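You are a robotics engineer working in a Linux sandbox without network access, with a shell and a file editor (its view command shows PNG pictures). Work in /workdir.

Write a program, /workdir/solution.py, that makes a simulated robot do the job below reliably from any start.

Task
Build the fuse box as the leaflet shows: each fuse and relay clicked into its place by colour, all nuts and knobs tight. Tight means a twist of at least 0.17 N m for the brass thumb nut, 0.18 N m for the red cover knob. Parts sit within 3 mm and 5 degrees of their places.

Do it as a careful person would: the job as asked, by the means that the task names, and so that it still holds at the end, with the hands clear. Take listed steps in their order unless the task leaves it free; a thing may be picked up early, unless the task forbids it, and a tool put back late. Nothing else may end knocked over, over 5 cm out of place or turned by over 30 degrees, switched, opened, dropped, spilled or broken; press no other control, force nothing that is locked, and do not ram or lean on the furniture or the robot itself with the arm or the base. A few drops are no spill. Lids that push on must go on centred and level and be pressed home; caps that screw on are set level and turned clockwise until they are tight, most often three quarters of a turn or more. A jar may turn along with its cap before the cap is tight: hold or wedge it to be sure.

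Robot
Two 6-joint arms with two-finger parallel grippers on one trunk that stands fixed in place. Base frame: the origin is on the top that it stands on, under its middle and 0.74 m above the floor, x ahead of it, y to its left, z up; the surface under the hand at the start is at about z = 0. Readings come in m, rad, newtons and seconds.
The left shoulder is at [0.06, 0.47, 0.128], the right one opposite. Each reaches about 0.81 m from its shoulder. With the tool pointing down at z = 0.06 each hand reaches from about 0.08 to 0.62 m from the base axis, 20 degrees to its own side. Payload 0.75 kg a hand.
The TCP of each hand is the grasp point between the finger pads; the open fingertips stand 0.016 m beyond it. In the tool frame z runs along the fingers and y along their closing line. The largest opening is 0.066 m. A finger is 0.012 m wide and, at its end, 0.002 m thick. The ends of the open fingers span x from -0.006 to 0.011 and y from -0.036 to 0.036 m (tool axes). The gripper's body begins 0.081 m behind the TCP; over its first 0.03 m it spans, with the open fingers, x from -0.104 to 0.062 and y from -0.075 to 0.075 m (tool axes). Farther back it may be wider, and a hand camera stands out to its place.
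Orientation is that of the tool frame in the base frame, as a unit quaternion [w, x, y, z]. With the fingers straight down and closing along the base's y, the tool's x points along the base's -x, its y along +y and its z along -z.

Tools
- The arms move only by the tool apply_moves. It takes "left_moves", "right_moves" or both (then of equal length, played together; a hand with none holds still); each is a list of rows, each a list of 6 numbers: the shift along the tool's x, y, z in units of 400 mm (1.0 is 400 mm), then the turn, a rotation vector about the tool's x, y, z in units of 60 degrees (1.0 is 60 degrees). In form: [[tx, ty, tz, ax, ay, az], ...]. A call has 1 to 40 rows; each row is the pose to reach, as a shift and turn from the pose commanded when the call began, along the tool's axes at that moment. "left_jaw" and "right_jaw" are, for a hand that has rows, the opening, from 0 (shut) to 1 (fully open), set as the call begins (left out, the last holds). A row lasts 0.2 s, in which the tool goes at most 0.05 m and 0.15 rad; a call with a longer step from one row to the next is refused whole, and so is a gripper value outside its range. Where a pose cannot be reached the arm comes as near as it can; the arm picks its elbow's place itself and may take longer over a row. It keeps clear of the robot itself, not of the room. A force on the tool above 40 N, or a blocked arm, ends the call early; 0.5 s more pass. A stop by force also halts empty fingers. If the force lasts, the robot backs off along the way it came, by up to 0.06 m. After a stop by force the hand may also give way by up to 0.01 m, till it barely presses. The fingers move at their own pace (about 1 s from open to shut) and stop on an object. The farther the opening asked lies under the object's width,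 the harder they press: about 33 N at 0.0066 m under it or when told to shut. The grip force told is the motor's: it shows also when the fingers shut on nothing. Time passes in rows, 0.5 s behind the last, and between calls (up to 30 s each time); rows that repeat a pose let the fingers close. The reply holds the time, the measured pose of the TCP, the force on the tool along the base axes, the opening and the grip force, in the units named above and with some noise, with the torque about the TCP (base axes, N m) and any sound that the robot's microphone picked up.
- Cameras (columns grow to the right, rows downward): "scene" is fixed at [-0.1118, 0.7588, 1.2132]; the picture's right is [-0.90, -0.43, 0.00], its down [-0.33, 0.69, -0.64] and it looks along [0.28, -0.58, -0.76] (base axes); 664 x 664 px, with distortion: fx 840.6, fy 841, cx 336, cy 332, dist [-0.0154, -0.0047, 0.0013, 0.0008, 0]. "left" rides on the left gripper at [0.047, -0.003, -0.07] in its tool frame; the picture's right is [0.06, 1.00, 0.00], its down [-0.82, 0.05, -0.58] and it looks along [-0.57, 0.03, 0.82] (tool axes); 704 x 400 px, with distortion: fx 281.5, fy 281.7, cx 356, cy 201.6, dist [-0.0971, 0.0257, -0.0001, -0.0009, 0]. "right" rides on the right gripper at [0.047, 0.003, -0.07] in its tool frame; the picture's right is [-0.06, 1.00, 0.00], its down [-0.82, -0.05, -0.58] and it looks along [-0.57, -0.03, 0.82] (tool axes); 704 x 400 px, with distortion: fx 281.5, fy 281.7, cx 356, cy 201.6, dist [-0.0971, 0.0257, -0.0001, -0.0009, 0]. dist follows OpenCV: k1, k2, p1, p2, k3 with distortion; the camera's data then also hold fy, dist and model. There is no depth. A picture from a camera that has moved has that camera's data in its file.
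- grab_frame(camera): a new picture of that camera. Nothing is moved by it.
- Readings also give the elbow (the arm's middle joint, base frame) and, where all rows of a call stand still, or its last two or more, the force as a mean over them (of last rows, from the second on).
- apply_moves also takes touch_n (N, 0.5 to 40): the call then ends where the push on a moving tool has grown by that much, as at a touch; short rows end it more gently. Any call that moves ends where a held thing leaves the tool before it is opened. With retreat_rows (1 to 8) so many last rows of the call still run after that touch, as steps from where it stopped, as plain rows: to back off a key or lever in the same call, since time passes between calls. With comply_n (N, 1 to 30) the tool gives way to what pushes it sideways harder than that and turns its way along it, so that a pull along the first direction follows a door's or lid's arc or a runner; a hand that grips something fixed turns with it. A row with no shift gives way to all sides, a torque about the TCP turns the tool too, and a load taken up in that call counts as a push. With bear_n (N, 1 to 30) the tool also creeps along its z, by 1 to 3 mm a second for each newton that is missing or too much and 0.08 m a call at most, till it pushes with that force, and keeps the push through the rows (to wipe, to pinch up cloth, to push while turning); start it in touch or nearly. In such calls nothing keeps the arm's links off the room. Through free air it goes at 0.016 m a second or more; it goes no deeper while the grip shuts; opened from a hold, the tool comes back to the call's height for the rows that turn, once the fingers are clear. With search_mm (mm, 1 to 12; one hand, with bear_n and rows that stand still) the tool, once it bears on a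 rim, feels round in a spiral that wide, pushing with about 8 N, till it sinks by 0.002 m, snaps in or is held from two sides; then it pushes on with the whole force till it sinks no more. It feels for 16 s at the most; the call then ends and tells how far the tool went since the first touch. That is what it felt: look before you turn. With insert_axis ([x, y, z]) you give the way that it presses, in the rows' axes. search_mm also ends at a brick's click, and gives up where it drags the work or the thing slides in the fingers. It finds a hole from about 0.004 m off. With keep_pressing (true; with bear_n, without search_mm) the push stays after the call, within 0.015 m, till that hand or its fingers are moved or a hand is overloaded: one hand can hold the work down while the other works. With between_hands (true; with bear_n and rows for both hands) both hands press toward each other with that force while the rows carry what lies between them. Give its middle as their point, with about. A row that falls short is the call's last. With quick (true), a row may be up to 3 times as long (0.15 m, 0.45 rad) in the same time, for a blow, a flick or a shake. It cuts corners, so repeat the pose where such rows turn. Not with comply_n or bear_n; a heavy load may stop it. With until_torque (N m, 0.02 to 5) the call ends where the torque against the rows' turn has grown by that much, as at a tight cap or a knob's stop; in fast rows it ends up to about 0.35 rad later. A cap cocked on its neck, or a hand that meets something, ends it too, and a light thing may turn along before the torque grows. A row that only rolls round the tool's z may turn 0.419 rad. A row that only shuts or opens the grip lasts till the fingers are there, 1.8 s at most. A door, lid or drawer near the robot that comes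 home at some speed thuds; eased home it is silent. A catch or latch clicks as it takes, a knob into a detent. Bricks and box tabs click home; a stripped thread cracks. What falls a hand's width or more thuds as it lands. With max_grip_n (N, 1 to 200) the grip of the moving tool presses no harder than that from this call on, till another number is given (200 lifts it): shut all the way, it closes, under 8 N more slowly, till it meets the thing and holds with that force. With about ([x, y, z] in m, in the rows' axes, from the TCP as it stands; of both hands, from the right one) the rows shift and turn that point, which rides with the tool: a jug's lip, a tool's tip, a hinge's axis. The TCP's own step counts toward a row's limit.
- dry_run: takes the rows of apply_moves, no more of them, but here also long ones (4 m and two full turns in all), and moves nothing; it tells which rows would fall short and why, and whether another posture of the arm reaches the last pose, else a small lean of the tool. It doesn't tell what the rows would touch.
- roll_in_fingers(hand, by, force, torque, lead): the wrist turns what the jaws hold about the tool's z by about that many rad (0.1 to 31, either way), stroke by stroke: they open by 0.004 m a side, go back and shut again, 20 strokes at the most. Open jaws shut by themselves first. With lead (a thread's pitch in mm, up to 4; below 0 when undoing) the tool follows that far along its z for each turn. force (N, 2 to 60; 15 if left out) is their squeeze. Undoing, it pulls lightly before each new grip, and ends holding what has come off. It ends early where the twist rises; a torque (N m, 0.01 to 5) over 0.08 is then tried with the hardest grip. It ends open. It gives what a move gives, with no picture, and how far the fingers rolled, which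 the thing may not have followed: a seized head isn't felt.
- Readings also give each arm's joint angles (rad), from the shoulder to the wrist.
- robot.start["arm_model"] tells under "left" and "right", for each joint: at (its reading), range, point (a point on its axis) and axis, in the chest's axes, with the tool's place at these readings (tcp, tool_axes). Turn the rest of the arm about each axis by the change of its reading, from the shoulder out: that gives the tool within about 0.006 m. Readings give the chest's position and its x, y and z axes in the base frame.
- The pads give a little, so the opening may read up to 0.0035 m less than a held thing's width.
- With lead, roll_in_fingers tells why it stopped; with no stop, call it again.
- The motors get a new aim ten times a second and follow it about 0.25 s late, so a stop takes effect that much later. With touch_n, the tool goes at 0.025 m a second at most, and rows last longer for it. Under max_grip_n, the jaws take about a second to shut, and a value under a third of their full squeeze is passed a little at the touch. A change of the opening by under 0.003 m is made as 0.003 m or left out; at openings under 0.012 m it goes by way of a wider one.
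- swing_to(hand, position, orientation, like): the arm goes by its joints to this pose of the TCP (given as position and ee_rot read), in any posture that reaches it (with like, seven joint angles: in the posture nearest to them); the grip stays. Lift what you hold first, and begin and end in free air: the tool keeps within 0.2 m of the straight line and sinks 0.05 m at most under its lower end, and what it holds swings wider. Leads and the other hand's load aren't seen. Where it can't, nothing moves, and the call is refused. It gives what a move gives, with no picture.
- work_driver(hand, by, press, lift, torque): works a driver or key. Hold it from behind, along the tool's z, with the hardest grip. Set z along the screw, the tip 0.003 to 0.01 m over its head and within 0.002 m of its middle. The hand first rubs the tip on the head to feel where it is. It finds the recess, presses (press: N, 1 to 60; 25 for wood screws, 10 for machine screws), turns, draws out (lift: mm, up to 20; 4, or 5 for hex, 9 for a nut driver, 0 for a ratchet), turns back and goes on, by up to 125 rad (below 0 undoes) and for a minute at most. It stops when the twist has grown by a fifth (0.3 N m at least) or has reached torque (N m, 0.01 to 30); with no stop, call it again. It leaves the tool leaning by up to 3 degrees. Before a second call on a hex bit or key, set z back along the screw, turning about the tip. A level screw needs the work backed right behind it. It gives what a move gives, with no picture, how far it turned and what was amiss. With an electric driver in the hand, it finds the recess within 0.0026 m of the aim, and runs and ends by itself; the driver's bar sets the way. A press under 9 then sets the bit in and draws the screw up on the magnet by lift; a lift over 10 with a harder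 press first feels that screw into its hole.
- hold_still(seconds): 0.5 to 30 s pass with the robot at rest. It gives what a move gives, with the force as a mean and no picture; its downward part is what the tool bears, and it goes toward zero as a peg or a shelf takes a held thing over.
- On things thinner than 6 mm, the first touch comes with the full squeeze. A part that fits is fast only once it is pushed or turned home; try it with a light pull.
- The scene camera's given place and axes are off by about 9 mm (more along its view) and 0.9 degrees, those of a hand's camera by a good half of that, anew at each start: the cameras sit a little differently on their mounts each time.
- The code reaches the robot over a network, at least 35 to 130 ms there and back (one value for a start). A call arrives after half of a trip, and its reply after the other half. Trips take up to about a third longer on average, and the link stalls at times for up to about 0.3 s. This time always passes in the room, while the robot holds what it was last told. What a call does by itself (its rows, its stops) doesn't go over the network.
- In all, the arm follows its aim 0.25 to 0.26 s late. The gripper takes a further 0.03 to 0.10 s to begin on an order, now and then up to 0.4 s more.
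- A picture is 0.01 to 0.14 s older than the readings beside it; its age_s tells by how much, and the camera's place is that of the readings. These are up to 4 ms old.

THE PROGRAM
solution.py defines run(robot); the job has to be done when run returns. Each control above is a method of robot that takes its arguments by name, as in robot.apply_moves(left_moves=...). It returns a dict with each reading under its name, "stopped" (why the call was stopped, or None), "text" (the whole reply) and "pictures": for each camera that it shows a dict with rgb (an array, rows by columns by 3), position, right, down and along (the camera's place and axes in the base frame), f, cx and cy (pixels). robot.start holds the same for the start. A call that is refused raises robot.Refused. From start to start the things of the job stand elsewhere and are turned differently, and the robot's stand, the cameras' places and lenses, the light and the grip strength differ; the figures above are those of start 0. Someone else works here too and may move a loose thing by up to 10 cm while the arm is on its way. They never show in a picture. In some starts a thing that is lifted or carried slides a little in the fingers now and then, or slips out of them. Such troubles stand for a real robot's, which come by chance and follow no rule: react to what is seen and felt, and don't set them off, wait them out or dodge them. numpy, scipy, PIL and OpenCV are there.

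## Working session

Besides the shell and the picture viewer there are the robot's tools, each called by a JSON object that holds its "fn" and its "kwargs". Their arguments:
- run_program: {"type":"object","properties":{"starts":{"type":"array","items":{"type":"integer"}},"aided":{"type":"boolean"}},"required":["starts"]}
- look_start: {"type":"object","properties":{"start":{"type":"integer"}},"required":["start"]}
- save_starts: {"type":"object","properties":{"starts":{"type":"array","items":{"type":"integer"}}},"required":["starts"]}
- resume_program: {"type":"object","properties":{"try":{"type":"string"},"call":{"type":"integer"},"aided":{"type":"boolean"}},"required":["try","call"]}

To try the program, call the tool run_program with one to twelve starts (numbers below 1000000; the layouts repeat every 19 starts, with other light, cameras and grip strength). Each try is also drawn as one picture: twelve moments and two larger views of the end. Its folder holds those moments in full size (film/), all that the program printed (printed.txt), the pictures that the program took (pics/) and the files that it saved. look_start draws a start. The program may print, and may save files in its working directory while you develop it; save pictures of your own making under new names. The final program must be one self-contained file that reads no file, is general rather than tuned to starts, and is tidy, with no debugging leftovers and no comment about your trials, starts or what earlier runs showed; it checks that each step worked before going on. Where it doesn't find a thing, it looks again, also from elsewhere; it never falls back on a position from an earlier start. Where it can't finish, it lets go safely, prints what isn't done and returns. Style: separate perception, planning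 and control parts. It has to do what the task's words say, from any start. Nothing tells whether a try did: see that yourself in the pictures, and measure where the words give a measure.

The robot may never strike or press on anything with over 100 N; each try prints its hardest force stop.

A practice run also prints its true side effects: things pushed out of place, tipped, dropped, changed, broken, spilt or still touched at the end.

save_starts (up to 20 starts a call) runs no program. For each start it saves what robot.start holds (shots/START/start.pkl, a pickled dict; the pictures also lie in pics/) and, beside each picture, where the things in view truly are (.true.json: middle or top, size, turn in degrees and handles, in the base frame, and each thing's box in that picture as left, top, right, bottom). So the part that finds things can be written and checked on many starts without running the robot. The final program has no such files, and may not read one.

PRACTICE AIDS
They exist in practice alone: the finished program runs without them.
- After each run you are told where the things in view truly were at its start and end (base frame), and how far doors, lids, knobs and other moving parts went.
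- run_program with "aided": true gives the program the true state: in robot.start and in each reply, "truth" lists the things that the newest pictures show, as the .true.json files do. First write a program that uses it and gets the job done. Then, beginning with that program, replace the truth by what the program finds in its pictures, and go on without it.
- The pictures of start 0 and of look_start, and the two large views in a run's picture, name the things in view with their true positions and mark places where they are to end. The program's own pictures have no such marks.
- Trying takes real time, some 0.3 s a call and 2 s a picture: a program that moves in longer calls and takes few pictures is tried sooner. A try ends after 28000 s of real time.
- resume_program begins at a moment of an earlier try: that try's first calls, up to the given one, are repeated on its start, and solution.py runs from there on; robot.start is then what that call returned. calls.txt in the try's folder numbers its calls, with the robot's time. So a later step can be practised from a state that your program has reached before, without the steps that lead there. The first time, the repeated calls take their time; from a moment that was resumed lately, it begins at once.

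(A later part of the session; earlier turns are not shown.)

```bash
cd /workdir; cat src/g_planning.py
```

```text
# ======================================================================================
# Planning
# ======================================================================================

LEANS = -np.arange(0, 41, 4) * DEG
STEEPEST = 52 * DEG  # lean of a hand that lays a part down
PROPPED = 11 * DEG  # slant of a fuse that leans against the rack
WELL_BENT = 0.95  # rad; a straighter elbow makes the arm less exact


@dataclass(eq=False)
class Part:
    kind: Kind
    pose: np.ndarray  # where it last lay
    seat: np.ndarray = None  # its pose in the box's frame, once it is there
    astray: bool = False  # it has to be searched for
    fast: bool = False  # it has clicked in or is tight


@dataclass
class Bench:
    """What is known of the work place."""
    fixtures: dict = field(default_factory=dict)
    parts: list = field(default_factory=list)

    @property
    def box(self):
        return self.fixtures["box"]

    def pose_of(self, part):
        return part.pose if part.seat is None else self.box @ part.seat

    def loose(self, kind):
        return [part for part in self.parts if part.kind is kind and part.seat is None]

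    def floor_at(self, point):
        """The height of the table or of the large thing under a point."""
        bodies = [FIXTURES[name][0].moved(levelled(pose, 0)) for name, pose in self.fixtures.items()]
        bodies += [Solid(levelled(cover.pose, 0), LID_SIZE) for cover in self.loose(COVER)]
        return max((body.size[2] for body in bodies if body.distance([np.r_[point[:2], MM]]) < 0),
                   default=0.0)

    def solids(self, without=None):
        fixed = [solid.moved(pose) for name, pose in self.fixtures.items() for solid in FIXTURES[name]]
        return TRUNK + PEDESTALS + fixed + [solid for part in self.parts if part is not without
                                            for solid in solids_of(part.kind, self.pose_of(part))]


def plausibility(kind, pose, solids):
    """1 for a part that rests on something; less if it floats or is sunk in."""
    gaps = [min(points[:, 2].min(), clearance(points, solids))
            for points in map(Solid.points, solids_of(kind, pose))]
    return 1 - 0.75 * ramp(max(min(gaps), -gaps[0]), 2.5 * MM, 9 * MM)


def reaches(arm, hand, ease=0.0):
    clear = clearance(carry(hand, gripper_points(WIDEST)), TRUNK + [LEAFLET_ZONE]) > 10 * MM
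    return clear and arm.chain.ease(hand) > ease


def skyline(points, solids, margin):
    """The height of whatever stands under each point or within a margin of it."""
    tops = np.zeros(len(points))
    for solid in solids:
        heights = solid.points()[:, 2]
        near = solid.distance(points * [1, 1, 0] + heights.mean() * Z) < margin
        tops[near] = np.maximum(tops[near], heights.max())
    return tops


def route(arm, goal, load, solids, margin=10 * MM):
    """Waypoints up, across and down that keep the points riding with the tool clear."""
    shares = np.linspace(0, 1, 2 * int(steps_for(arm.pose, goal, 0.032, 0.12)) + 3)
    straight = [arm.chain.between(arm.pose, goal, share) for share in shares]
    for bulge in np.arange(0, 0.11, 0.015):
        passed = [shift(x=bulge * min(1, 4 * share, 4 - 4 * share)) @ pose
                  for share, pose in zip(shares, straight)]
        sweep = np.vstack([carry(pose, load) for pose in passed])
        if clearance(sweep + 0.3 * Z, [POLE]) > margin:
            break
    tops = skyline(sweep, [solid for solid in solids if solid is not POLE], margin)
    if apart(arm.pose, goal) > 0.08:
        tops = np.maximum(tops, COVER.height)
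    rises = (tops + margin - sweep[:, 2]).reshape(len(passed), -1).max(1)
    lowest = np.array([pose[2, 3] for pose in passed])
    heights = np.maximum(lowest, maximum_filter1d(lowest + rises, 5))
    heights = np.minimum(np.maximum.accumulate(heights), np.maximum.accumulate(heights[::-1])[::-1])
    waypoints = []
    for pose, rise in list(zip(passed, heights - lowest))[::2]:
        while rise > 0 and arm.chain.ease(shift(z=rise) @ pose) < -0.1:
            rise = max(0, rise - 5 * MM)
        waypoints.append(shift(z=rise) @ pose)
    return waypoints + [goal]


def viewpoint(arm, point, heading, distance, lean=0.0):
    """A pose within reach from which the camera sees the point between the fingertips."""
    sight = origin(arm.mount) + unit(FINGERTIP - origin(arm.mount)) * distance
    outwards = wrapped(arm.chain.bearing(point) - heading)
    options = (0, 0), (0, 10), (0, 20), (0.25, 0), (0.5, 20), (1, 20), (1, 35), (1, 50)
    for swivel, (share, raised) in product((0, 1, -1, 2, -2), options):
        hand = hand_pose((0, 0, 0), heading + swivel + share * outwards, lean - raised * DEG)
        hand = frame(point - carry(hand, sight)) @ hand
        if reaches(arm, hand):
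            return hand
    raise Setback("it is too far away to be seen")


def tip_for(kind):
    return ROLL_TIP if kind.shape == "nut" else FINGERTIP


def grip_on(kind, pose, heading, lean=0.0):
    """The hand's pose with its fingertips on a part."""
    hand = hand_pose((0, 0, 0), heading, lean)
    if not kind.round:
        hand = frame(axes=(pose @ inverse(levelled(pose)) @ hand)[:3, :3])
    tips = carry(pose, (kind.height - kind.grip_depth) * Z)
    low_corner = min(-lean / (12 * DEG), 1) * 3 * MM * X * (kind is WASHER)
    return frame(tips - carry(hand, tip_for(kind) + low_corner)) @ hand


def grips_on(arm, kind, pose, heading, lean, ease=0.0):
    """The grips from which the arm can lift a part; only a round one may change its heading much."""
    headings = heading + np.arange(0, 360, 15) * DEG if kind.round else [yaw_of(alike(pose, heading))]
    lift = shift(z=POST_SIZE[2] + 15 * MM - pose[2, 3])
    grips = (grip_on(kind, pose, way, lean) for way in headings)
    return (grip for grip in grips if reaches(arm, grip, ease) and reaches(arm, lift @ grip))


def bend_to_take(arm, part, heading, lean=0.0):
    """How far the elbow is bent when the arm takes a part so; 0 if it cannot."""
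    grip = next(grips_on(arm, part.kind, part.pose, heading, lean, 0.05), None)
    return 0.0 if grip is None else arm.chain.solve(grip)[2]


def easiest_take(arms, part):
    """Arm, heading and lean for taking a part wherever it lies, as upright as can be."""
    arms = sorted(arms, key=lambda arm: np.linalg.norm(origin(part.pose) - arm.chain.shoulder))
    swivels = [0] if part.kind.round else [0, np.pi]
    for least, lean, arm, swivel in product((WELL_BENT, 0), LEANS, arms, swivels):
        heading = arm.chain.bearing(origin(part.pose)) + swivel
        if bend_to_take(arm, part, heading, lean) > least:
            return arm, heading, lean
    raise Setback(f"the {part.kind.name} is out of reach")


def roomiest_grip(arm, part, heading, lean, solids):
    """The grip on a part that leaves the fingers most room, and the opening to come with."""
    choices = []
    for grip, play in product(grips_on(arm, part.kind, part.pose, heading, lean), mm(10, 7, 4.5)):
        opening = part.kind.size[1] + play
        points = carry(shift(z=2 * MM) @ grip, gripper_points(opening))
        room = min(clearance(points, solids), 2 * MM) + play / 5
        choices.append((room / MM - 0.3 * abs(wrapped(heading_of(grip) - heading)), grip, opening))
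    if not choices:
        raise Setback(f"the {part.kind.name} is out of reach")
    return max(choices, key=lambda choice: choice[0])[1:]


@dataclass
class Way:
    """Which arm mounts a part, how it leans, and the part's pose in the box's frame."""
    arm: Arm
    lean: float
    seat: np.ndarray
    direct: bool  # the arm can take the part so from where it lies


def best_way(arms, step, part, box):
    """The way with least lean and stretch, and without a change of hands if it can be."""
    choices = []
    handy = step.kind.shape not in ("block", "cover")  # it is easily passed on by way of the table
    for arm, (rank, facing) in product(arms, enumerate(step.facings)):
        seat = level(*step.seat, facing * DEG)
        heading, mounted = yaw_of(box @ seat), Part(step.kind, box @ seat)
        stretch = np.linalg.norm(origin(mounted.pose) - arm.chain.shoulder)
        wound = abs(wrapped(heading - arm.chain.bearing(origin(mounted.pose))))
        for lean in LEANS[:1] if step.kind.round else LEANS:
            grip = grip_on(step.kind, mounted.pose, heading, lean)
            mounting = reaches(arm, grip, 0.05) and bend_to_take(arm, mounted, heading, lean)
            if not mounting:
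                continue
            taking = bend_to_take(arm, part, heading, lean)
            direct = taking > (WELL_BENT if handy else 0)
            straightness = max(0, WELL_BENT - min(mounting, taking if direct else mounting))
            cost = (10 * (stretch - lean + straightness) + 0.2 * rank + (wound > 2.4)
                    + (0 if direct else 1 if handy else 100))
            choices.append((cost, Way(arm, lean, seat, direct)))
            if direct and not straightness:
                break
    if not choices:
        raise Setback("neither arm reaches its place")
    return min(choices, key=lambda choice: choice[0])[1]


def stands(part):
    """Whether a part is upright enough to be taken and mounted as it is."""
    return part.kind is COVER or is_upright(part.pose, (6 if part.kind.round else 20) * DEG)


def righting(kind, slant):
    """For a part held at a slant: the quarter turns from upright at which it can be laid, and the lean."""
    for quarters in range(3):
        lean = slant - np.sign(slant) * quarters * np.pi / 2
        slack = 25 * DEG if quarters or kind.shape != "block" else PROPPED * (kind in FUSES.values())
        if abs(lean) - slack < STEEPEST:
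            return quarters, lean, np.sign(lean) * max(min(abs(lean), 15 * DEG), abs(lean) - slack)


def side_grips(part):
    """Grips across a part that lies any way up, each with the part's width there."""
    kind, pose = part.kind, part.pose
    if not kind.round:
        ways = [(side * pose[:3, axis], kind.size[axis]) for axis in (1, 0) for side in (1, -1)]
    else:
        across = unit(np.cross(Z, pose[:3, 2] + 1e-6))
        ways = [(turn(pose[:3, 2], angle * DEG)[:3, :3] @ across, kind.size[1]) for angle in range(0, 360, 30)]
    floor = solids_of(kind, pose)[0].points()[:, 2].min()
    for (way, width), lean, depth in product(ways, np.arange(-40, 41, 10) * DEG, mm(6, 2.5)):
        if abs(way[2]) < 0.72:
            down = unit(way * way[2] - Z)
            hand = frame(axes=np.column_stack([np.cross(way, down), way, down])) @ turn(Y, lean)
            pinch = carry(pose, max(kind.height - depth, kind.height / 2) * Z)
            hand = frame(pinch - carry(hand, FINGERTIP - 4 * MM * Z)) @ hand
            yield shift(z=max(0, floor + MM - carry(hand, FINGER_END)[:, 2].min())) @ hand, width


def righting_grip(arms, part, solids):
    """Arm, grip and opening for taking a fallen part so that it can be laid down more upright."""
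    choices = []
    solids = solids + solids_of(part.kind, part.pose)[1:]
    for (grip, width), play in product(side_grips(part), mm(10, 5)):
        points = carry(shift(z=MM) @ grip, gripper_points(width + play))
        room = min(clearance(points, solids), points[30:, 2].min() - 4 * MM, 2 * MM) + play / 5
        quarters, _, lean = righting(part.kind, np.arccos(np.clip(-grip[:3, 2] @ part.pose[:3, 2], -1, 1)))
        cost = 4 * quarters + lean ** 2 + tilt_of(grip) ** 2 + (width != part.kind.size[1]) - room / MM
        choices.append((cost, grip, width + play))
    for _, grip, opening in sorted(choices, key=lambda choice: choice[0]):
        for arm in sorted(arms, key=lambda arm: np.linalg.norm(origin(grip) - arm.chain.shoulder)):
            if works_at(arm, grip):
                return arm, grip, opening
    raise Setback(f"the {part.kind.name} is out of reach")


def works_at(arm, hand):
    return (reaches(arm, hand, 0.05) and reaches(arm, shift(z=0.09 - hand[2, 3]) @ hand)
            and arm.chain.solve(hand)[2] > 0.7 * WELL_BENT)


def free_spots(arms, solids):
    """Spots on the bare table; first those with most room that suit all these arms."""
    spots = np.array(list(product(np.arange(0.1, 0.41, 0.01), np.arange(-0.64, 0.4, 0.01), [0.003])))
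    room = np.min([solid.distance(spots) - min(solid.size[2], 0.1) * 0.7 for solid in solids], 0)
    stretch = np.max([abs(np.linalg.norm((spots - arm.chain.shoulder)[:, :2], axis=1) - 0.35) for arm in arms], 0)
    costs = 0.3 * stretch - np.minimum(room, 0.05) + (stretch > 0.22) + (room < 10 * MM)
    while costs.min() < 0.5:
        spot = spots[costs.argmin()]
        costs[np.linalg.norm(spots - spot, axis=1) < 0.025] = 1
        yield spot * [1, 1, 0]


def props(rack):
    """Poses of a fuse that stands on its blades and leans against a wall of the rack."""
    for quarter in range(4):
        depth, length = np.roll(RACK_SIZE[:2], quarter) / 2
        for along in np.arange(-length + 0.02, length - 0.015, 0.025):
            foot = rack @ turn(Z, quarter * np.pi / 2) @ shift(depth + 5.5 * MM, along)
            for flip in (0, np.pi):
                yield foot @ turn(Y, -PROPPED) @ shift(z=BLADES) @ turn(Z, flip), 10 * MM * foot[:3, 0]


def lowered(hand, kind, hold, spot):
    """The hand's pose, shifted so that its part is at a spot and just down on the table."""
    lowest = min(points_of(kind, hand @ hold)[:, 2].min(), carry(hand, FINGER_END)[:, 2].min())
    return frame(spot - np.r_[carry(hand @ hold, kind.middle)[:2], lowest]) @ hand


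def resting_place(arm, arms, kind, hold, bench, solids):
    """The hand's pose for laying its part down as upright as can be, and the side to come from."""
    body = gripper_points(arm.opening + 9 * MM)

    def suits(hand):
        points = carry(hand, body)
        return (clearance(points, solids) > MM and clearance(points[body[:, 2] < -0.02], solids) > 7 * MM
                and works_at(arm, hand))

    slant = wrapped(-np.pi - np.arctan2(hold[0, 2], hold[2, 2]))
    quarters, exact, lean = righting(kind, slant)
    if not quarters and kind in FUSES.values():
        options = [(pose @ inverse(hold), aside) for pose, aside in props(bench.fixtures["rack"])
                   if clearance(points_of(kind, frame(aside) @ pose), solids) > 4 * MM]
        for hand, aside in sorted(options, key=lambda option: round(tilt_of(option[0]), 1)):
            if suits(hand) and suits(frame(aside) @ hand):
                return hand, aside
    takers = arms if kind.shape != "block" and not quarters and abs(lean) < 25 * DEG else [arm]
    for spot in free_spots(takers, solids):
        for heading in sorted(np.arange(-150, 181, 30) * DEG, key=abs):
            hand = lowered(hand_pose(spot, heading, lean), kind, hold, spot)
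            laid = Part(kind, lowered(hand_pose(spot, heading, exact), kind, hold, spot) @ hold)
            if not suits(hand):
                continue
            if not quarters and all(bend_to_take(taker, laid, heading) for taker in takers):
                return hand, np.zeros(3)
            if quarters and -righting_grip(takers, laid, solids)[1][:3, 2] @ laid.pose[:3, 2] > 0.45 - (quarters - 1) * 1.4:
                return hand, np.zeros(3)
    raise Setback("there is no room to lay it down")


def next_probe(misses):
    """Where a hole most likely is, from the aim, when it was not at these offsets."""
    spots = np.array(list(product(*[np.arange(-12, 13) * 0.2 * MM] * 2, [0.0])))
    odds = np.exp(-np.linalg.norm(spots * [1, 1.3, 1], axis=1) / (0.7 * MM))
    for miss in misses:
        odds *= 1 - 0.9 * np.exp(-(np.linalg.norm((spots - miss)[:, :2], axis=1) / (0.8 * MM)) ** 4)
    return spots[odds.argmax()]


def hang_ups(step):
    """Poses, from its seat, of a part that is caught on the tip of a stud or post."""
    poses = [shift(z=step.entry), shift(z=step.entry / 2)]
    if step.kind.span:
        holes = shift(z=LID_SIZE[2] if step.kind is COVER else STRAP_FOOT)
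        poses += [poses[1] @ holes @ turn(Y, side * step.entry / 2 / step.kind.span) @ inverse(holes)
                  for side in (-1, 1)]
    return poses


def stroke_range(arm):
    """Between which angles the wrist can roll from where it is, clear of the trunk."""
    points, ends = gripper_points(WIDEST), []
    for sense, limit in zip((-1, 1), arm.chain.limits[5]):
        by = 0.0
        while sense * (limit - arm.rolled - by) > 0.2 and clearance(
                carry(arm.pose @ turn(Z, by + 0.1 * sense), points), TRUNK) > 10 * MM:
            by += 0.1 * sense
        ends.append(by)
    return ends
```

```bash
cd /workdir; cat src/i_job.py
```

```text
# ======================================================================================
# The job: building the box
# ======================================================================================

ATTEMPTS = 6
PROBES = 7  # places tried for a hole, before aiming anew
PRESSES = 23, 29, 33, 36  # N
SNUG, TIGHT = 0.12, 0.19  # N m


class Fitter:
    """Fetches, mounts and fastens the parts."""

    def __init__(self, robot):
        self.troubles = Setback, robot.Refused
        self.bench = Bench()
        self.hands = Hands(robot, self.bench)
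        self.lookout = Lookout(self.bench, self.hands)
        self.way = None  # for the part at hand, once the arm that mounts it goes for it

    def complete(self, step):
        part = self.bench.loose(step.kind)[0]
        for _ in range(ATTEMPTS):
            try:
                return self.perform(step, part)
            except self.troubles as trouble:
                print(f"{step}: {trouble}")
                note('SETBACK', step, trouble); checkpoint(self, 'setback')  #DEV
                with suppress(*self.troubles):
                    self.recover()
        raise Setback(f"gave up on {step}")

    def recover(self):
        self.hands.notice_loss()
        arm = self.hands.working
        if not self.hands.part and arm.opening < 0.5 * WIDEST:
            arm.open_to(arm.opening + 6 * MM)
        self.hands.withdraw()
        self.lookout.find_box(arm if self.hands.part else self.hands.right)

    def perform(self, step, part):
        self.hands.notice_loss()
        if self.hands.part and (part.astray or not self.way):
            self.lay_aside()
        if part.seat is None and not self.hands.part:
            self.fetch(step, part)
        if part.seat is None:
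            self.mount(step)
        if step.kind.shape == "nut":
            self.screw(step, part)
        self.hands.withdraw()
        if not part.fast:
            self.check(step, part)
        if not part.fast and step.kind.shape == "block":
            self.press_home(part)

    def check(self, step, part):
        """Makes sure that a part shows where it was put."""
        within = {"block": 8 * MM, "nut": 6 * MM}.get(part.kind.shape, 3 * MM)
        seats = [part.seat, *(self.way.seat @ pose for pose in hang_ups(step))]
        seen = self.lookout.see_on_box(self.way.arm, part.kind, seats)
        if seen is None or steps_for(part.seat, seen, within, 5 * DEG) > 1:
            part.pose, part.astray = self.bench.box @ (part.seat if seen is None else seen), seen is None
            part.seat = None
            raise Setback("it does not show in its place")

    def fetch(self, step, part):
        """Gets a part into the hand that will mount it, by way of the table if need be."""
        self.way = None
        self.set_upright(part)
        if not best_way(self.hands.arms, step, part, self.bench.box).direct:
            self.take(part, *easiest_take(self.hands.arms, part))
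            self.lay_aside()
            self.set_upright(part)
        way = self.way = best_way(self.hands.arms, step, part, self.bench.box)
        note('STEP', step, way.arm.side, np.degrees(way.lean), np.degrees(yaw_of(way.seat)))  #DEV
        heading = yaw_of(self.bench.box @ way.seat)
        if part.kind.round:
            bearing = way.arm.chain.bearing(origin(part.pose))
            heading = bearing + np.clip(wrapped(heading - bearing), -1, 1)
        self.take(part, way.arm, heading, way.lean)

    def set_upright(self, part):
        """Finds a part that is astray, and turns one that has fallen over, a quarter turn at a time."""
        for _ in range(ATTEMPTS):
            if part.astray:
                self.lookout.search(part)
            if stands(part):
                return
            arm, grip, _ = righting_grip(self.hands.arms, part, self.bench.solids(part))
            self.lookout.locate(arm, part, grip)
            arm, grip, opening = righting_grip([arm], part, self.bench.solids(part))
            note('RIGHTING', part.pose[2, :3], arm.side, round(heading_of(grip) / DEG), round(lean_of(grip) / DEG), opening)  #DEV
            self.hands.grasp(arm, part, grip, opening)
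            self.lay_aside()
        raise Setback("it does not stay upright")

    def take(self, part, arm, heading, lean):
        grip, _ = roomiest_grip(arm, part, heading, lean, self.bench.solids(part))
        self.lookout.locate(arm, part, grip)
        self.hands.grasp(arm, part, *roomiest_grip(arm, part, heading_of(grip), lean, self.bench.solids(part)))

    def lay_aside(self):
        """Lays the cover back where it was found, and anything else on a free spot."""
        hands, part = self.hands, self.hands.part
        if part.kind is COVER:
            return hands.set_down(hands.hand_for(alike(self.lookout.places["cover"], yaw_of(hands.held_pose))))
        place = partial(resting_place, hands.working, hands.arms, part.kind, hands.hold, self.bench)
        self.lookout.look_over(hands.working, origin(place(self.bench.solids(part))[0]))
        hands.set_down(*place(self.bench.solids(part)))
        part.astray |= part.kind.shape == "block" or hands.hold[2, 2] > -0.75

    def over_seat(self, height, offset=(0, 0, 0)):
        """The hand's pose that holds the part so high over its seat."""
        return self.hands.hand_for(self.bench.box @ self.way.seat @ shift(*offset[:2], height))

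    def from_seat(self):
        """The held part's pose in the frame of its seat."""
        return inverse(self.bench.box @ self.way.seat) @ self.hands.held_pose

    def height(self):
        return self.from_seat()[2, 3]

    def see_both(self):
        """Sees the held part and the box in one picture; tells whether it is over its place."""
        view = self.way.arm.look()
        self.lookout.see_hold(view)
        return self.lookout.see_box(view) and apart(self.from_seat(), shift()) < 4 * MM

    def take_aim(self, step):
        kind = step.kind
        hover = 1.2 * kind.size[0] if kind.round else 47 * MM if kind is COVER else 12 * MM
        for attempt in range(4):
            self.hands.travel(self.way.arm, self.over_seat(step.entry + hover))
            if self.see_both():
                return
            if attempt == 1:
                self.lookout.find_box(self.way.arm)
        raise Setback("its place does not show")

    def mount(self, step):
        self.take_aim(step)
        if step.kind.shape == "nut" and tilt_of(self.hands.hold) > 7 * DEG:
            self.lay_aside()
            raise Setback("it has tipped in the fingers")
        misses = []
        while not self.enters(step, next_probe(misses)):
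            misses.append(origin(self.from_seat()))
            note('   miss', P6(self.from_seat()), self.way.arm.reply[self.way.arm.side + '_contact_force'])  #DEV
            if len(misses) == PROBES or self.height() > step.entry + 3 * MM:
                if step.kind.shape != "block":
                    self.lay_aside()
                raise Setback("it does not go in")
        note('   in', P6(self.from_seat()), self.way.arm.reply[self.way.arm.side + '_contact_force'])  #DEV
        arm, part, seat = self.way.arm, self.hands.part, self.way.seat
        if step.kind.shape == "block":
            part.fast = self.press(self.over_seat(0))
        elif step.kind.shape == "nut":
            seat = seat @ shift(z=self.height())
        else:
            arm.move(self.over_seat(MM), speed=0.03)
            note('   down', P6(self.from_seat()), self.way.arm.reply[self.way.arm.side + '_contact_force'])  #DEV
        self.hands.let_go(seat)

    def enters(self, step, offset):
        """Lowers the part a little; tells whether it sank rather than stood on a rim."""
        arm, kind = self.way.arm, step.kind
        point = carry(self.hands.hold, LID_SIZE[2] * Z * (kind is COVER))
        arm.dip(self.over_seat(step.entry, offset), point, 3 * MM, 0.4 * MM, above=3 * MM + 0.03 * kind.span)
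        note('    dipped', P6(self.from_seat()), arm.reply[arm.side + '_contact_force'])  #DEV
        if kind.shape == "block":
            arm.move(self.over_seat(min(self.height(), step.entry) - 1.5 * MM, offset), push=8)
            return self.height() < step.entry - 3 * MM
        sunk = arm.sink(point, carry(arm.pose, point)[2] + step.entry - self.height() - 3.5 * MM - 0.02 * kind.span)
        if sunk and not self.see_both():
            raise Setback("it is off its place")
        if kind.shape == "nut":
            note('    sunk', sunk, P6(self.from_seat()))  #DEV
            arm.move(self.over_seat(self.height() - 2 * MM * sunk, offset), push=4)
            arm.roll(min(1.0, stroke_range(arm)[1]), 1.0, until_torque=SNUG)
            return self.height() < step.entry - 3 * MM
        top = self.height() + kind.span * abs(self.from_seat()[2, 0])
        if sunk and top < step.entry - 2 * MM:
            return True
        if not kind.span:
            self.hands.correct_depth(np.clip(0.5 * (step.entry - top), -MM, MM))
        return False

    def press(self, home):
        """Pushes down harder and harder, till something clicks or the hand is at this pose."""
        arm, clicks = self.way.arm, self.way.arm.clicks
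        for force in PRESSES:
            with suppress(Setback):
                arm.move(shift(z=arm.pose[2, 3] - home[2, 3] - MM) @ home, push=force)
            note('    press', force, arm.reply[arm.side + '_contact_force'], gap(home, arm.pose)[:3] * 1000)  #DEV
            if arm.clicks > clicks or arm.pose[2, 3] < home[2, 3] + MM:
                break
        arm.nudge(np.zeros(6))
        return arm.clicks > clicks

    def press_home(self, part):
        """Presses on a plugged part's top with the shut fingers."""
        arm = self.way.arm
        seat = self.bench.pose_of(part)
        touch = shift(z=part.kind.grip_depth) @ grip_on(part.kind, seat, yaw_of(seat), self.way.lean)
        self.hands.travel(arm, shift(z=20 * MM) @ touch, opening=8 * MM)
        arm.dip(shift(z=10 * MM) @ touch, FINGERTIP, 6 * MM, within=0.6 * MM)
        part.fast = self.press(touch)
        proud = arm.pose[2, 3] - touch[2, 3]
        self.hands.withdraw()
        if not part.fast and proud > 1.5 * MM:
            raise Setback("it does not click in")

    def regrip(self, step, part, tip):
        """Opens, winds the wrist back and takes the nut again; gives the room for a stroke."""
        arm, kind = self.way.arm, part.kind
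        arm.open_to(kind.size[1] + 7 * MM)
        nut = self.bench.pose_of(part)
        if steps_for(arm.pose, grip_on(kind, nut, heading_of(arm.pose)), 8 * MM, 8 * DEG) > 1:
            self.hands.travel(arm, shift(z=15 * MM) @ grip_on(kind, nut, yaw_of(nut)), kind.size[1] + 7 * MM)
        arm.roll(stroke_range(arm)[0], 2.0)
        view = arm.look()
        self.lookout.see_box(view)
        fit = fit_model([view], model_of(kind), self.bench.pose_of(part), spread_of(1, 0.3, 0.3, 1))
        note('  nut', P6(inverse(self.bench.pose_of(part)) @ fit.pose), round(fit.share, 2))  #DEV
        if fit.share < 0.4:
            self.hands.withdraw()
            self.check(step, part)
            self.hands.travel(arm, grip_on(kind, self.bench.pose_of(part), heading_of(view.hand)), kind.size[1] + 7 * MM)
        nut = levelled(fit.pose) if fit.share > 0.55 else self.bench.pose_of(part)
        arm.settle(grip_on(kind, nut, heading_of(arm.pose)) @ frame(ROLL_TIP - tip), tip, within=0.6 * MM)
        arm.shut()
        if not arm.holds(kind):
            raise Setback("the fingers missed it")
        return stroke_range(arm)[1]

    def screw(self, step, part):
        """Runs a nut or knob down, stroke by stroke, till it resists the twist that is asked."""
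        arm, room, torque = self.way.arm, 0.0, TIGHT + 0.02
        while part.seat[2, 3] > step.seat[2] - 4 * MM:
            if room < 0.8:
                room = self.regrip(step, part, ROLL_TIP)
            turned, snug = arm.roll(room, 1.0, until_torque=SNUG)
            room -= turned
            part.seat = part.seat @ shift(z=-step.kind.pitch * max(turned, 0.5) / (2 * np.pi))
            note('  stroke', round(turned, 2), 'z', round(part.seat[2, 3] * 1000, 1), 'tips', carry(inverse(self.bench.pose_of(part)), carry(arm.pose, ROLL_TIP)) * 1000, arm.reply[arm.side + '_moment'], arm.opening)  #DEV
            if not arm.holds(step.kind):
                raise Setback("it has left the fingers")
            if snug:
                self.regrip(step, part, FINGERTIP)
                turned, tight = arm.roll(0.7, 0.2, until_torque=torque)
                note('  tighten', round(turned, 3), tight, arm.opening)  #DEV
                room, torque = 0.0, max(torque - 0.01, TIGHT)
                if tight and part.seat[2, 3] > step.seat[2] + 3 * MM:
                    raise Setback("it jams before it is down")
                if tight:
                    part.seat, part.fast = self.way.seat, True
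                    return arm.open_to(step.kind.size[1] + 7 * MM)
        raise Setback("it does not get tight")

    def leave(self):
        """Lays down what is held and takes the hands away."""
        with suppress(*self.troubles):
            self.hands.notice_loss()
            if self.hands.part:
                self.lay_aside()
        with suppress(*self.troubles):
            self.hands.park()


def run(robot):
    fitter, left_to_do = Fitter(robot), list(STEPS)
    try:
        fitter.hands.begin()
        fitter.lookout.survey_right()
        fitter.lookout.survey_left()
        while left_to_do:
            fitter.complete(left_to_do[0])
            left_to_do.pop(0)
    except fitter.troubles as trouble:
        print(f"Stopped: {trouble}")
    fitter.leave()
    print("Not done: " + ", ".join(map(str, left_to_do)) if left_to_do else "The fuse box is built.")
```

```bash
cd /workdir; cat src/f_control.py; cat dev/lib.py | head -80; cat exp/full.py; cat dev/hooks.py
```

```text
# ======================================================================================
# Control
# ======================================================================================

ROW_UNITS = np.repeat([0.4, 60 * DEG], 3)
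ROW_LIMITS = 0.049, 0.147
ROW_TIME = 0.2
ROWS_PER_CALL = 40
FULL_SQUEEZE, LIGHT_SQUEEZE = 200, 15  # N


class Setback(Exception):
    """A step did not go as planned."""


def reading_of(reply, side):
    w, x, y, z = reply[side + "_ee_rot"]
    return frame(reply[side + "_position"], Rotation.from_quat([x, y, z, w]).as_matrix())


def steps_for(start, goal, length, angle):
    difference = gap(start, goal)
    return max(np.linalg.norm(difference[:3]) / length, np.linalg.norm(difference[3:]) / angle)


class Arm:
    """Moves one arm in true coordinates and takes pictures with its camera."""

    def __init__(self, robot, side):
        start = robot.start
        chest = frame(start["chest position"], np.transpose(start["chest axes"]))
        self.robot, self.side = robot, side
        self.chain = Chain(start["arm_model"][side], chest)
        self.clicks = 0
        self.read(start)
        self.commanded = self.reading
        self.mount = inverse(self.reading) @ View(start["pictures"][side]).pose

    def read(self, reply):
        self.reply = reply  #DEV
        self.reading = reading_of(reply, self.side)
        angles = np.array(reply[self.side + "_joint angles"])[self.chain.used]
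        self.joints = self.chain.refined(angles, self.reading)
        self.opening = reply[self.side + "_width"]
        self.stopped = reply.get("stopped")
        self.clicks += any(sound in str(reply.get("heard")) for sound in ("snap", "click"))

    @property
    def pose(self):
        return self.chain.truly(self.joints)[0]

    @property
    def rolled(self):
        return self.chain.sense * self.joints[5]

    def look(self):
        view = View(self.robot.grab_frame(camera=self.side)["pictures"][self.side])
        view.joints, view.opening = self.joints, self.opening
        self.orient(view)
        keep(self, view)  #DEV
        return view

    def orient(self, view):
        """Sets a picture's pose by the present calibration."""
        view.hand = self.chain.truly(view.joints)[0]
        view.pose = view.hand @ self.mount
        hide_fingers(view)

    def swing(self, joints):
        """Goes to these joint readings through free air; the commanded pose is known after it."""
        aim = self.chain.forward(joints - self.chain.lag(joints)[0])[0]
        x, y, z, w = Rotation.from_matrix(aim[:3, :3]).as_quat().tolist()
        posture = np.zeros(7)
        posture[self.chain.used] = joints
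        self.read(self.robot.swing_to(hand=self.side, position=origin(aim).tolist(),
                                      orientation=[w, x, y, z], like=posture.tolist()))
        self.commanded = aim

    def play(self, rows, opening=None, **options):
        """One call with shifts and turns from the commanded pose."""
        options[self.side + "_moves"] = (np.array(rows) / ROW_UNITS).tolist()
        if opening is not None:
            options[self.side + "_jaw"] = float(np.clip(opening / WIDEST, 0, 1))
        self.read(self.robot.apply_moves(**options))
        self.commanded = self.reading if self.stopped else self.commanded @ twist(rows[-1])

    def send(self, aims, opening=None):
        rows = [self.commanded]
        for aim in aims:
            start, count = rows[-1], int(steps_for(rows[-1], aim, *ROW_LIMITS)) + 1
            rows += [between(start, aim, (index + 1) / count) for index in range(count)]
        for first in range(1, len(rows), ROWS_PER_CALL):
            self.play([untwist(inverse(self.commanded) @ row)
                       for row in rows[first:first + ROWS_PER_CALL]], opening)
            if self.stopped:
                raise Setback(self.stopped)

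    def track(self, goals, speed):
        """Joint readings along straight lines through the goals, easing off at the end."""
        poses = [self.pose]
        for goal in goals:
            start = poses[-1]
            count = int(max(steps_for(start, goal, speed * ROW_TIME, 0.13),
                            abs(self.chain.swivel(start, goal)) / 0.13) + 0.999)
            poses += [self.chain.between(start, goal, (index + 1) / count) for index in range(count)]
        poses = poses[:-1] or poses
        poses += [between(poses[-1], goals[-1], share) for share in (0.6, 0.9, 1)]
        path = [self.joints]
        for pose in poses[1:]:
            path.append(self.chain.solve(pose, path[-1]))
            if path[-1] is None:
                raise Setback("it is out of the arm's reach")
        return path

    def move(self, *goals, speed=0.18, opening=None, push=0.0):
        """Follows straight lines, aiming ahead of sag and friction; ends pushing down so hard."""
        path, aims, sense = self.track(goals, speed), [], np.zeros(6)
        for index, joints in enumerate(path[1:]):
            sag, friction = self.chain.lag(joints)
            sense = np.clip(sense + (joints - path[index]) / 0.0008, -1, 1)
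            aims.append(joints - sag + friction * sense)
        if push:
            strain = self.chain.strain(joints, -push * Z)
            strain += friction * np.clip(strain / 0.002, -1, 1)
            aims += [joints - sag + strain * share for share in (0.5, 0.7, 0.85, 1, 1)]
        else:
            aims += [aims[-1], aims[-1], joints - sag]
        self.send([self.chain.forward(aim)[0] for aim in aims], opening)
        moved(self, path, sense, goals[-1], push)  #DEV

    def nudge(self, change):
        """Turns some joints a little while friction holds the others."""
        sag, friction = self.chain.lag(self.joints)
        before = self.joints  #DEV
        rest = self.joints + change - sag
        aims = [rest + friction * np.sign(change)] * 3 + [rest]
        self.send([self.chain.forward(aim)[0] for aim in aims])
        nudged(self, before, change)  #DEV

    def slopes(self, point):
        """How a point that rides with the tool moves and swivels with each joint."""
        pose, jacobian = self.chain.truly(self.joints)
        return np.vstack([jacobian[:3] + np.cross(jacobian[3:].T, pose[:3, :3] @ point).T, jacobian[5]])

    def settle(self, goal, point, within, height_within=0.8 * MM):
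        """Brings a point that rides with the tool exactly to where it is at the goal."""
        if steps_for(self.pose, goal, 5 * MM, 1.3 * DEG) > 1:
            self.move(goal, speed=0.05)
        for _ in range(8):
            miss = np.r_[carry(goal, point) - carry(self.pose, point), gap(self.pose, goal)[5]]
            slopes = self.slopes(point)
            used = [0 if abs(unit(slopes[:3, 0]) @ miss[:3]) > 1.3 * MM else 3, 1, 4, 5]
            wanted = np.linalg.solve(slopes[:, used], miss)
            levers = np.r_[np.linalg.norm(slopes[:3, used[:3]], axis=0), 0.07]
            needed = abs(wanted) * levers > [within, height_within, within, within]
            if not needed.any():
                break
            change, before = np.zeros(6), self.joints
            change[used] = wanted * needed
            self.nudge(change)
            self.chain.learn(change, self.joints - before)
        note('    settled', _, (carry(self.pose, point) - carry(goal, point)) * 1000, self.chain.extra_lag.ravel() * 1000)  #DEV

    def lower(self, point, by):
        """Lowers a riding point by the shoulder alone; gives how far it sank."""
        before = carry(self.pose, point)[2]
        self.nudge(-np.eye(6)[1] * by / self.slopes(point)[2, 1])
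        return before - carry(self.pose, point)[2]

    def dip(self, goal, point, below, within, above=3.5 * MM):
        """Lowers a riding point exactly through its place at the goal."""
        slope = self.slopes(point)[:3, 1]
        self.settle(frame(slope / slope[2] * above) @ goal, point, within, 0.4 * above)
        self.lower(point, (carry(self.pose, point) - carry(goal, point))[2] + below)

    def sink(self, point, height):
        """Lowers a riding point in gentle steps; tells whether it got down to the height."""
        for _ in range(5):
            if carry(self.pose, point)[2] < height or self.lower(point, 3.5 * MM) < MM:
                break
        return carry(self.pose, point)[2] < height

    def roll(self, angle, speed, **options):
        """Turns the wrist alone; gives how far it went and whether a twist stopped it."""
        count, before = min(int(abs(angle) / speed / ROW_TIME) + 1, ROWS_PER_CALL), self.rolled
        self.play([np.eye(6)[5] * angle * (index + 1) / count for index in range(count)], **options)
        outcome = self.rolled - before, "torque" in str(self.stopped)
        if self.stopped:
            self.nudge(np.zeros(6))
        return outcome

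    def open_to(self, opening):
        self.send([self.commanded] * 2, opening)

    def shut(self, squeeze=FULL_SQUEEZE):
        self.play(np.zeros((2, 6)), 0, max_grip_n=squeeze)

    def holds(self, kind):
        return abs(self.opening + MM - kind.size[:2]).min() < 3.5 * MM


import glob,pickle,json,sys,time
for _f in sorted(glob.glob('/workdir/src/*.py')): exec(compile(open(_f).read(),_f,'exec'))
np.set_printoptions(precision=2,suppress=True,linewidth=170)
def qpose(l,h):
    q=l[h+'_ee_rot']; return frame(l[h+'_position'],Rotation.from_quat([q[1],q[2],q[3],q[0]]).as_matrix())
def start_of(s): return pickle.load(open(f'/workdir/shots/{s}/start.pkl','rb'))
def truth(s): return json.load(open(f'/workdir/shots/{s%19}/pics/000_scene.true.json'))['things']
def P6(p): return np.r_[origin(p)*1000,np.degrees(untwist(inverse(levelled(p))@p)[3:5]),np.degrees(yaw_of(p))]
def draw(view,items,scale=2,crop=None):
    im=(255*(view.rgb[:,:,::-1]/255)**0.7*(0.6+0.4*view.clear[...,None])).astype(np.uint8)
    im=cv2.resize(im,None,fx=scale,fy=scale,interpolation=cv2.INTER_CUBIC); allp=[]
    for k,(model,pose) in enumerate(items):
        for e in model(origin(inverse(pose)@view.pose)):
            for p in view.project(pose,e.points):
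                p=(p+0.5)*scale-0.5; allp.append(p); cv2.circle(im,(int(p[0]*4),int(p[1]*4)),4,[(0,255,0),(255,0,255),(0,255,255)][k%3],-1,cv2.LINE_AA,2)
    if crop:
        c=np.mean(allp,0); im=cv2.getRectSubPix(im,crop,(float(np.clip(c[0],0,im.shape[1])),float(np.clip(c[1],0,im.shape[0]))))
    return im[::-1,::-1].copy()
def sheet(ims,cols,name='/workdir/tmp/a.png'):
    ims=list(ims)
    while len(ims)%cols: ims.append(np.zeros_like(ims[0]))
    cv2.imwrite(name,np.vstack([np.hstack(ims[k:k+cols]) for k in range(0,len(ims),cols)]))
def records(f):
    out=[]
    with open(f,'rb') as h:
        while True:
            try: out.append(pickle.load(h))
            except EOFError: return out
def rundir(r):
    return r if '/' in r else sorted(glob.glob(f'/workdir/runs/*{r}'))[-1]
def load_view(r,rec):
    f=sorted(g for g in glob.glob(rundir(r)+'/pics/*.png') if '/000_' not in g and 'scene' not in g)
    f=sorted(f,key=lambda g:int(g.split('/')[-1].split('_')[0]))[rec['index']-1+(1 if rec.get('resumed') else 0)]
    p=json.load(open(f[:-4]+'.json')); p['rgb']=cv2.imread(f)[:,:,::-1]
    v=View(p); v.raw=p['rgb']; v.__dict__.update(rec); hide_fingers(v); return v
def views_of(r,idx=None):
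    R=records(rundir(r)+'/views.pkl')
    n=len([g for g in glob.glob(rundir(r)+'/pics/*.png') if '/000_' not in g and 'scene' not in g])
    for x in R: x['resumed']=n>len(R)
    return [load_view(r,R[i-1]) for i in (idx if idx is not None else range(1,len(R)+1))]
def cal_views(r,idx):
    Ld,Rd,Lm,Rm,B=pickle.load(open(rundir(r)+'/cal.pkl','rb')); vs=views_of(r,idx)
    for v in vs:
        ch=Chain.__new__(Chain); ch.__dict__=Ld if v.side=='left' else Rd
        v.hand=ch.truly(v.joints)[0]; v.pose=v.hand@(Lm if v.side=='left' else Rm); hide_fingers(v)
    return vs,B
def ortho(v,pose,w,h,cell,grid=0.01):
    xs=np.arange(-w/2,w/2,cell); ys=np.arange(h/2,-h/2,-cell)
    P=np.stack(np.meshgrid(xs,ys,[0.]),-1)[:,:,0]
    im=cv2.remap(np.ascontiguousarray(v.raw[:,:,::-1]),v.project(pose,P).astype(np.float32),None,cv2.INTER_CUBIC)
    im=(255*(im/255.)**0.75).astype(np.uint8)
    for gx in np.arange(-50,50)*grid:
        for gy in np.arange(-50,50)*grid:
            cv2.circle(im,(int(round((gx+w/2)/cell)),int(round((h/2-gy)/cell))),3 if abs(gx)+abs(gy)<1e-9 else 1,(0,255,0),-1)
    return im
def scatter(sets,title='',size=(340,280),lim=None):
    im=np.full((size[1],size[0],3),255,np.uint8); A=np.vstack([np.c_[x,y] for x,y in sets]); lo,hi=(A.min(0),A.max(0)) if lim is None else map(np.array,lim)
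    f=lambda x,y:(int(15+(x-lo[0])/(hi[0]-lo[0]+1e-9)*(size[0]-30)),int(size[1]-15-(y-lo[1])/(hi[1]-lo[1]+1e-9)*(size[1]-45)))
    cv2.line(im,f(lo[0],0),f(hi[0],0),(180,)*3); cv2.line(im,f(0,lo[1]),f(0,hi[1]),(180,)*3); cv2.rectangle(im,f(*lo),f(*hi),(0,0,0))
    for k,(x,y) in enumerate(sets):
        for a,b in zip(x,y): cv2.circle(im,f(a,b),2,[(255,0,0),(0,0,255),(0,160,0),(0,0,0)][k%4],-1)
    cv2.putText(im,f'{title} x{lo[0]:.1f}..{hi[0]:.1f} y{lo[1]:.1f}..{hi[1]:.1f}',(3,15),0,.42,(0,0,0)); return im

def drawfit(v,m,pose,scale=3,crop=(340,280),label=''):
    P=Profiles([v],m,pose,2); o,s=P.peaks(); px=np.vstack([v.project(pose,e.points) for e in m(origin(inverse(pose)@v.pose)) if len(e.points)])[P.shown]
    im=cv2.resize(np.ascontiguousarray(v.raw[:,:,::-1]),None,fx=scale,fy=scale,interpolation=cv2.INTER_CUBIC); px=(px+.5)*scale-.5
    for p,a,b,n in zip(px,o,s,P.noises): cv2.circle(im,(int(p[0]*4),int(p[1]*4)),6,(255,0,255) if b<.5 else (0,255,0) if abs(a)<.5+.6*n else (255,255,0),-1,cv2.LINE_AA,2)
    c=(px.min(0)+px.max(0))/2; im=cv2.getRectSubPix(im,crop,(float(c[0]),float(c[1])))[::-1,::-1].copy(); cv2.putText(im,label,(3,14),0,.5,(0,255,255)); return im
def run(robot):
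    robot = Spy(robot); F = Fitter(robot); done = 0
    try:
        F.hands.begin(); F.lookout.survey_right(); F.lookout.survey_left()
        for step in STEPS:
            checkpoint(F, str(step)); F.complete(step); done += 1
    except F.troubles as e: note('STOPPED', e)
    except Exception: note('CRASH', traceback.format_exc()); print('CRASH')
    F.leave(); note('END'); print('done', done, 'time', round(DEV['time']))
ATTEMPTS = 4
import sys, pickle, time, os, traceback
np.set_printoptions(precision=2, suppress=True, linewidth=200)
DEV = dict(log=None, calls=0, pics=0, views=[], moves=[], time=0)
def P6(p): return np.r_[origin(p)*1000, np.degrees(untwist(inverse(levelled(p))@p)[3:5]), np.degrees(yaw_of(p))].round(1)
def note(*a):
    if DEV['log'] is None: DEV['log'] = open('log.txt', 'w', buffering=1)
    print(f"[{DEV['calls']}|p{DEV['pics']}|{DEV['time']:.0f}s]", *a, file=DEV['log'])
def keep(arm, view):
    view.index = DEV['pics']
    with open('views.pkl', 'ab') as f: pickle.dump(dict(index=DEV['pics'], side=arm.side, joints=view.joints, opening=view.opening, hand=view.hand, pose=view.pose, mount=arm.mount, call=DEV['calls']), f)
def moved(arm, path, sense, goal, push):
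    with open('moves.pkl', 'ab') as f: pickle.dump(dict(side=arm.side, start=path[0], goal=path[-1], sense=sense, got=arm.joints, miss=gap(goal, arm.pose), push=push, call=DEV['calls'], J=arm.chain.forward(path[-1])[1], n=len(path)), f)
def nudged(arm, before, change):
    with open('nudges.pkl', 'ab') as f: pickle.dump(dict(side=arm.side, before=before, change=change, got=arm.joints, call=DEV['calls'], lag=arm.chain.lag(before), off=False, opening=arm.opening, J=arm.slopes(FINGERTIP)), f)
KNOWN = ('left', 'right', 'taken', 'chest', 'text', 'time', 'stopped', 'truth', 'pictures', 'stops so far', 'arm_model')
class Spy:
    def __init__(s, robot): s._r = robot; s.start = robot.start; s.Refused = robot.Refused; s.truth = robot.start.get('truth')
    def __getattr__(s, name):
        def call(**kw):
            try: r = getattr(s._r, name)(**kw)
            except s.Refused as e: note('REFUSED', name, e); raise
            DEV['calls'] += 1; DEV['time'] = r.get('time', DEV['time'])
            if r.get('pictures'): DEV['pics'] += 1
            if r.get('truth') and r.get('pictures'):
                s.truth = r['truth']
                with open('truth.pkl', 'ab') as f: pickle.dump((DEV['calls'], DEV['pics'], s.truth), f)
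            extra = {k: v for k, v in r.items() if not k.startswith(KNOWN)}
            if extra or r.get('stopped'): note('   <', name, r.get('stopped'), extra)
            return r
        return call
def _register():
    import types
    m = types.ModuleType(Bench.__module__); m.__dict__.update(globals()); sys.modules[Bench.__module__] = m
    return {k.name: k for k in [*FUSES.values(), *RELAYS.values(), MAIN_FUSE, WASHER, NUT, KNOB, COVER]}
def checkpoint(job, name):
    _register()
    class P(pickle.Pickler):
        def persistent_id(s, o): return o.name if isinstance(o, Kind) else 'robot' if isinstance(o, Spy) else 'Refused' if o is getattr(job, 'troubles', (0, 0))[1] and o != 0 else None
    with open(f"cp_{DEV['calls']}.pkl", 'wb') as f: P(f).dump(job)
    note('CHECKPOINT', DEV['calls'], name)
def restore(robot, data, call):
    import io, base64
    kinds = _register(); DEV['calls'] = call
    class U(pickle.Unpickler):
        def persistent_load(s, i): return robot.Refused if i == 'Refused' else kinds.get(i, robot)
    return U(io.BytesIO(base64.b64decode(data))).load()
```

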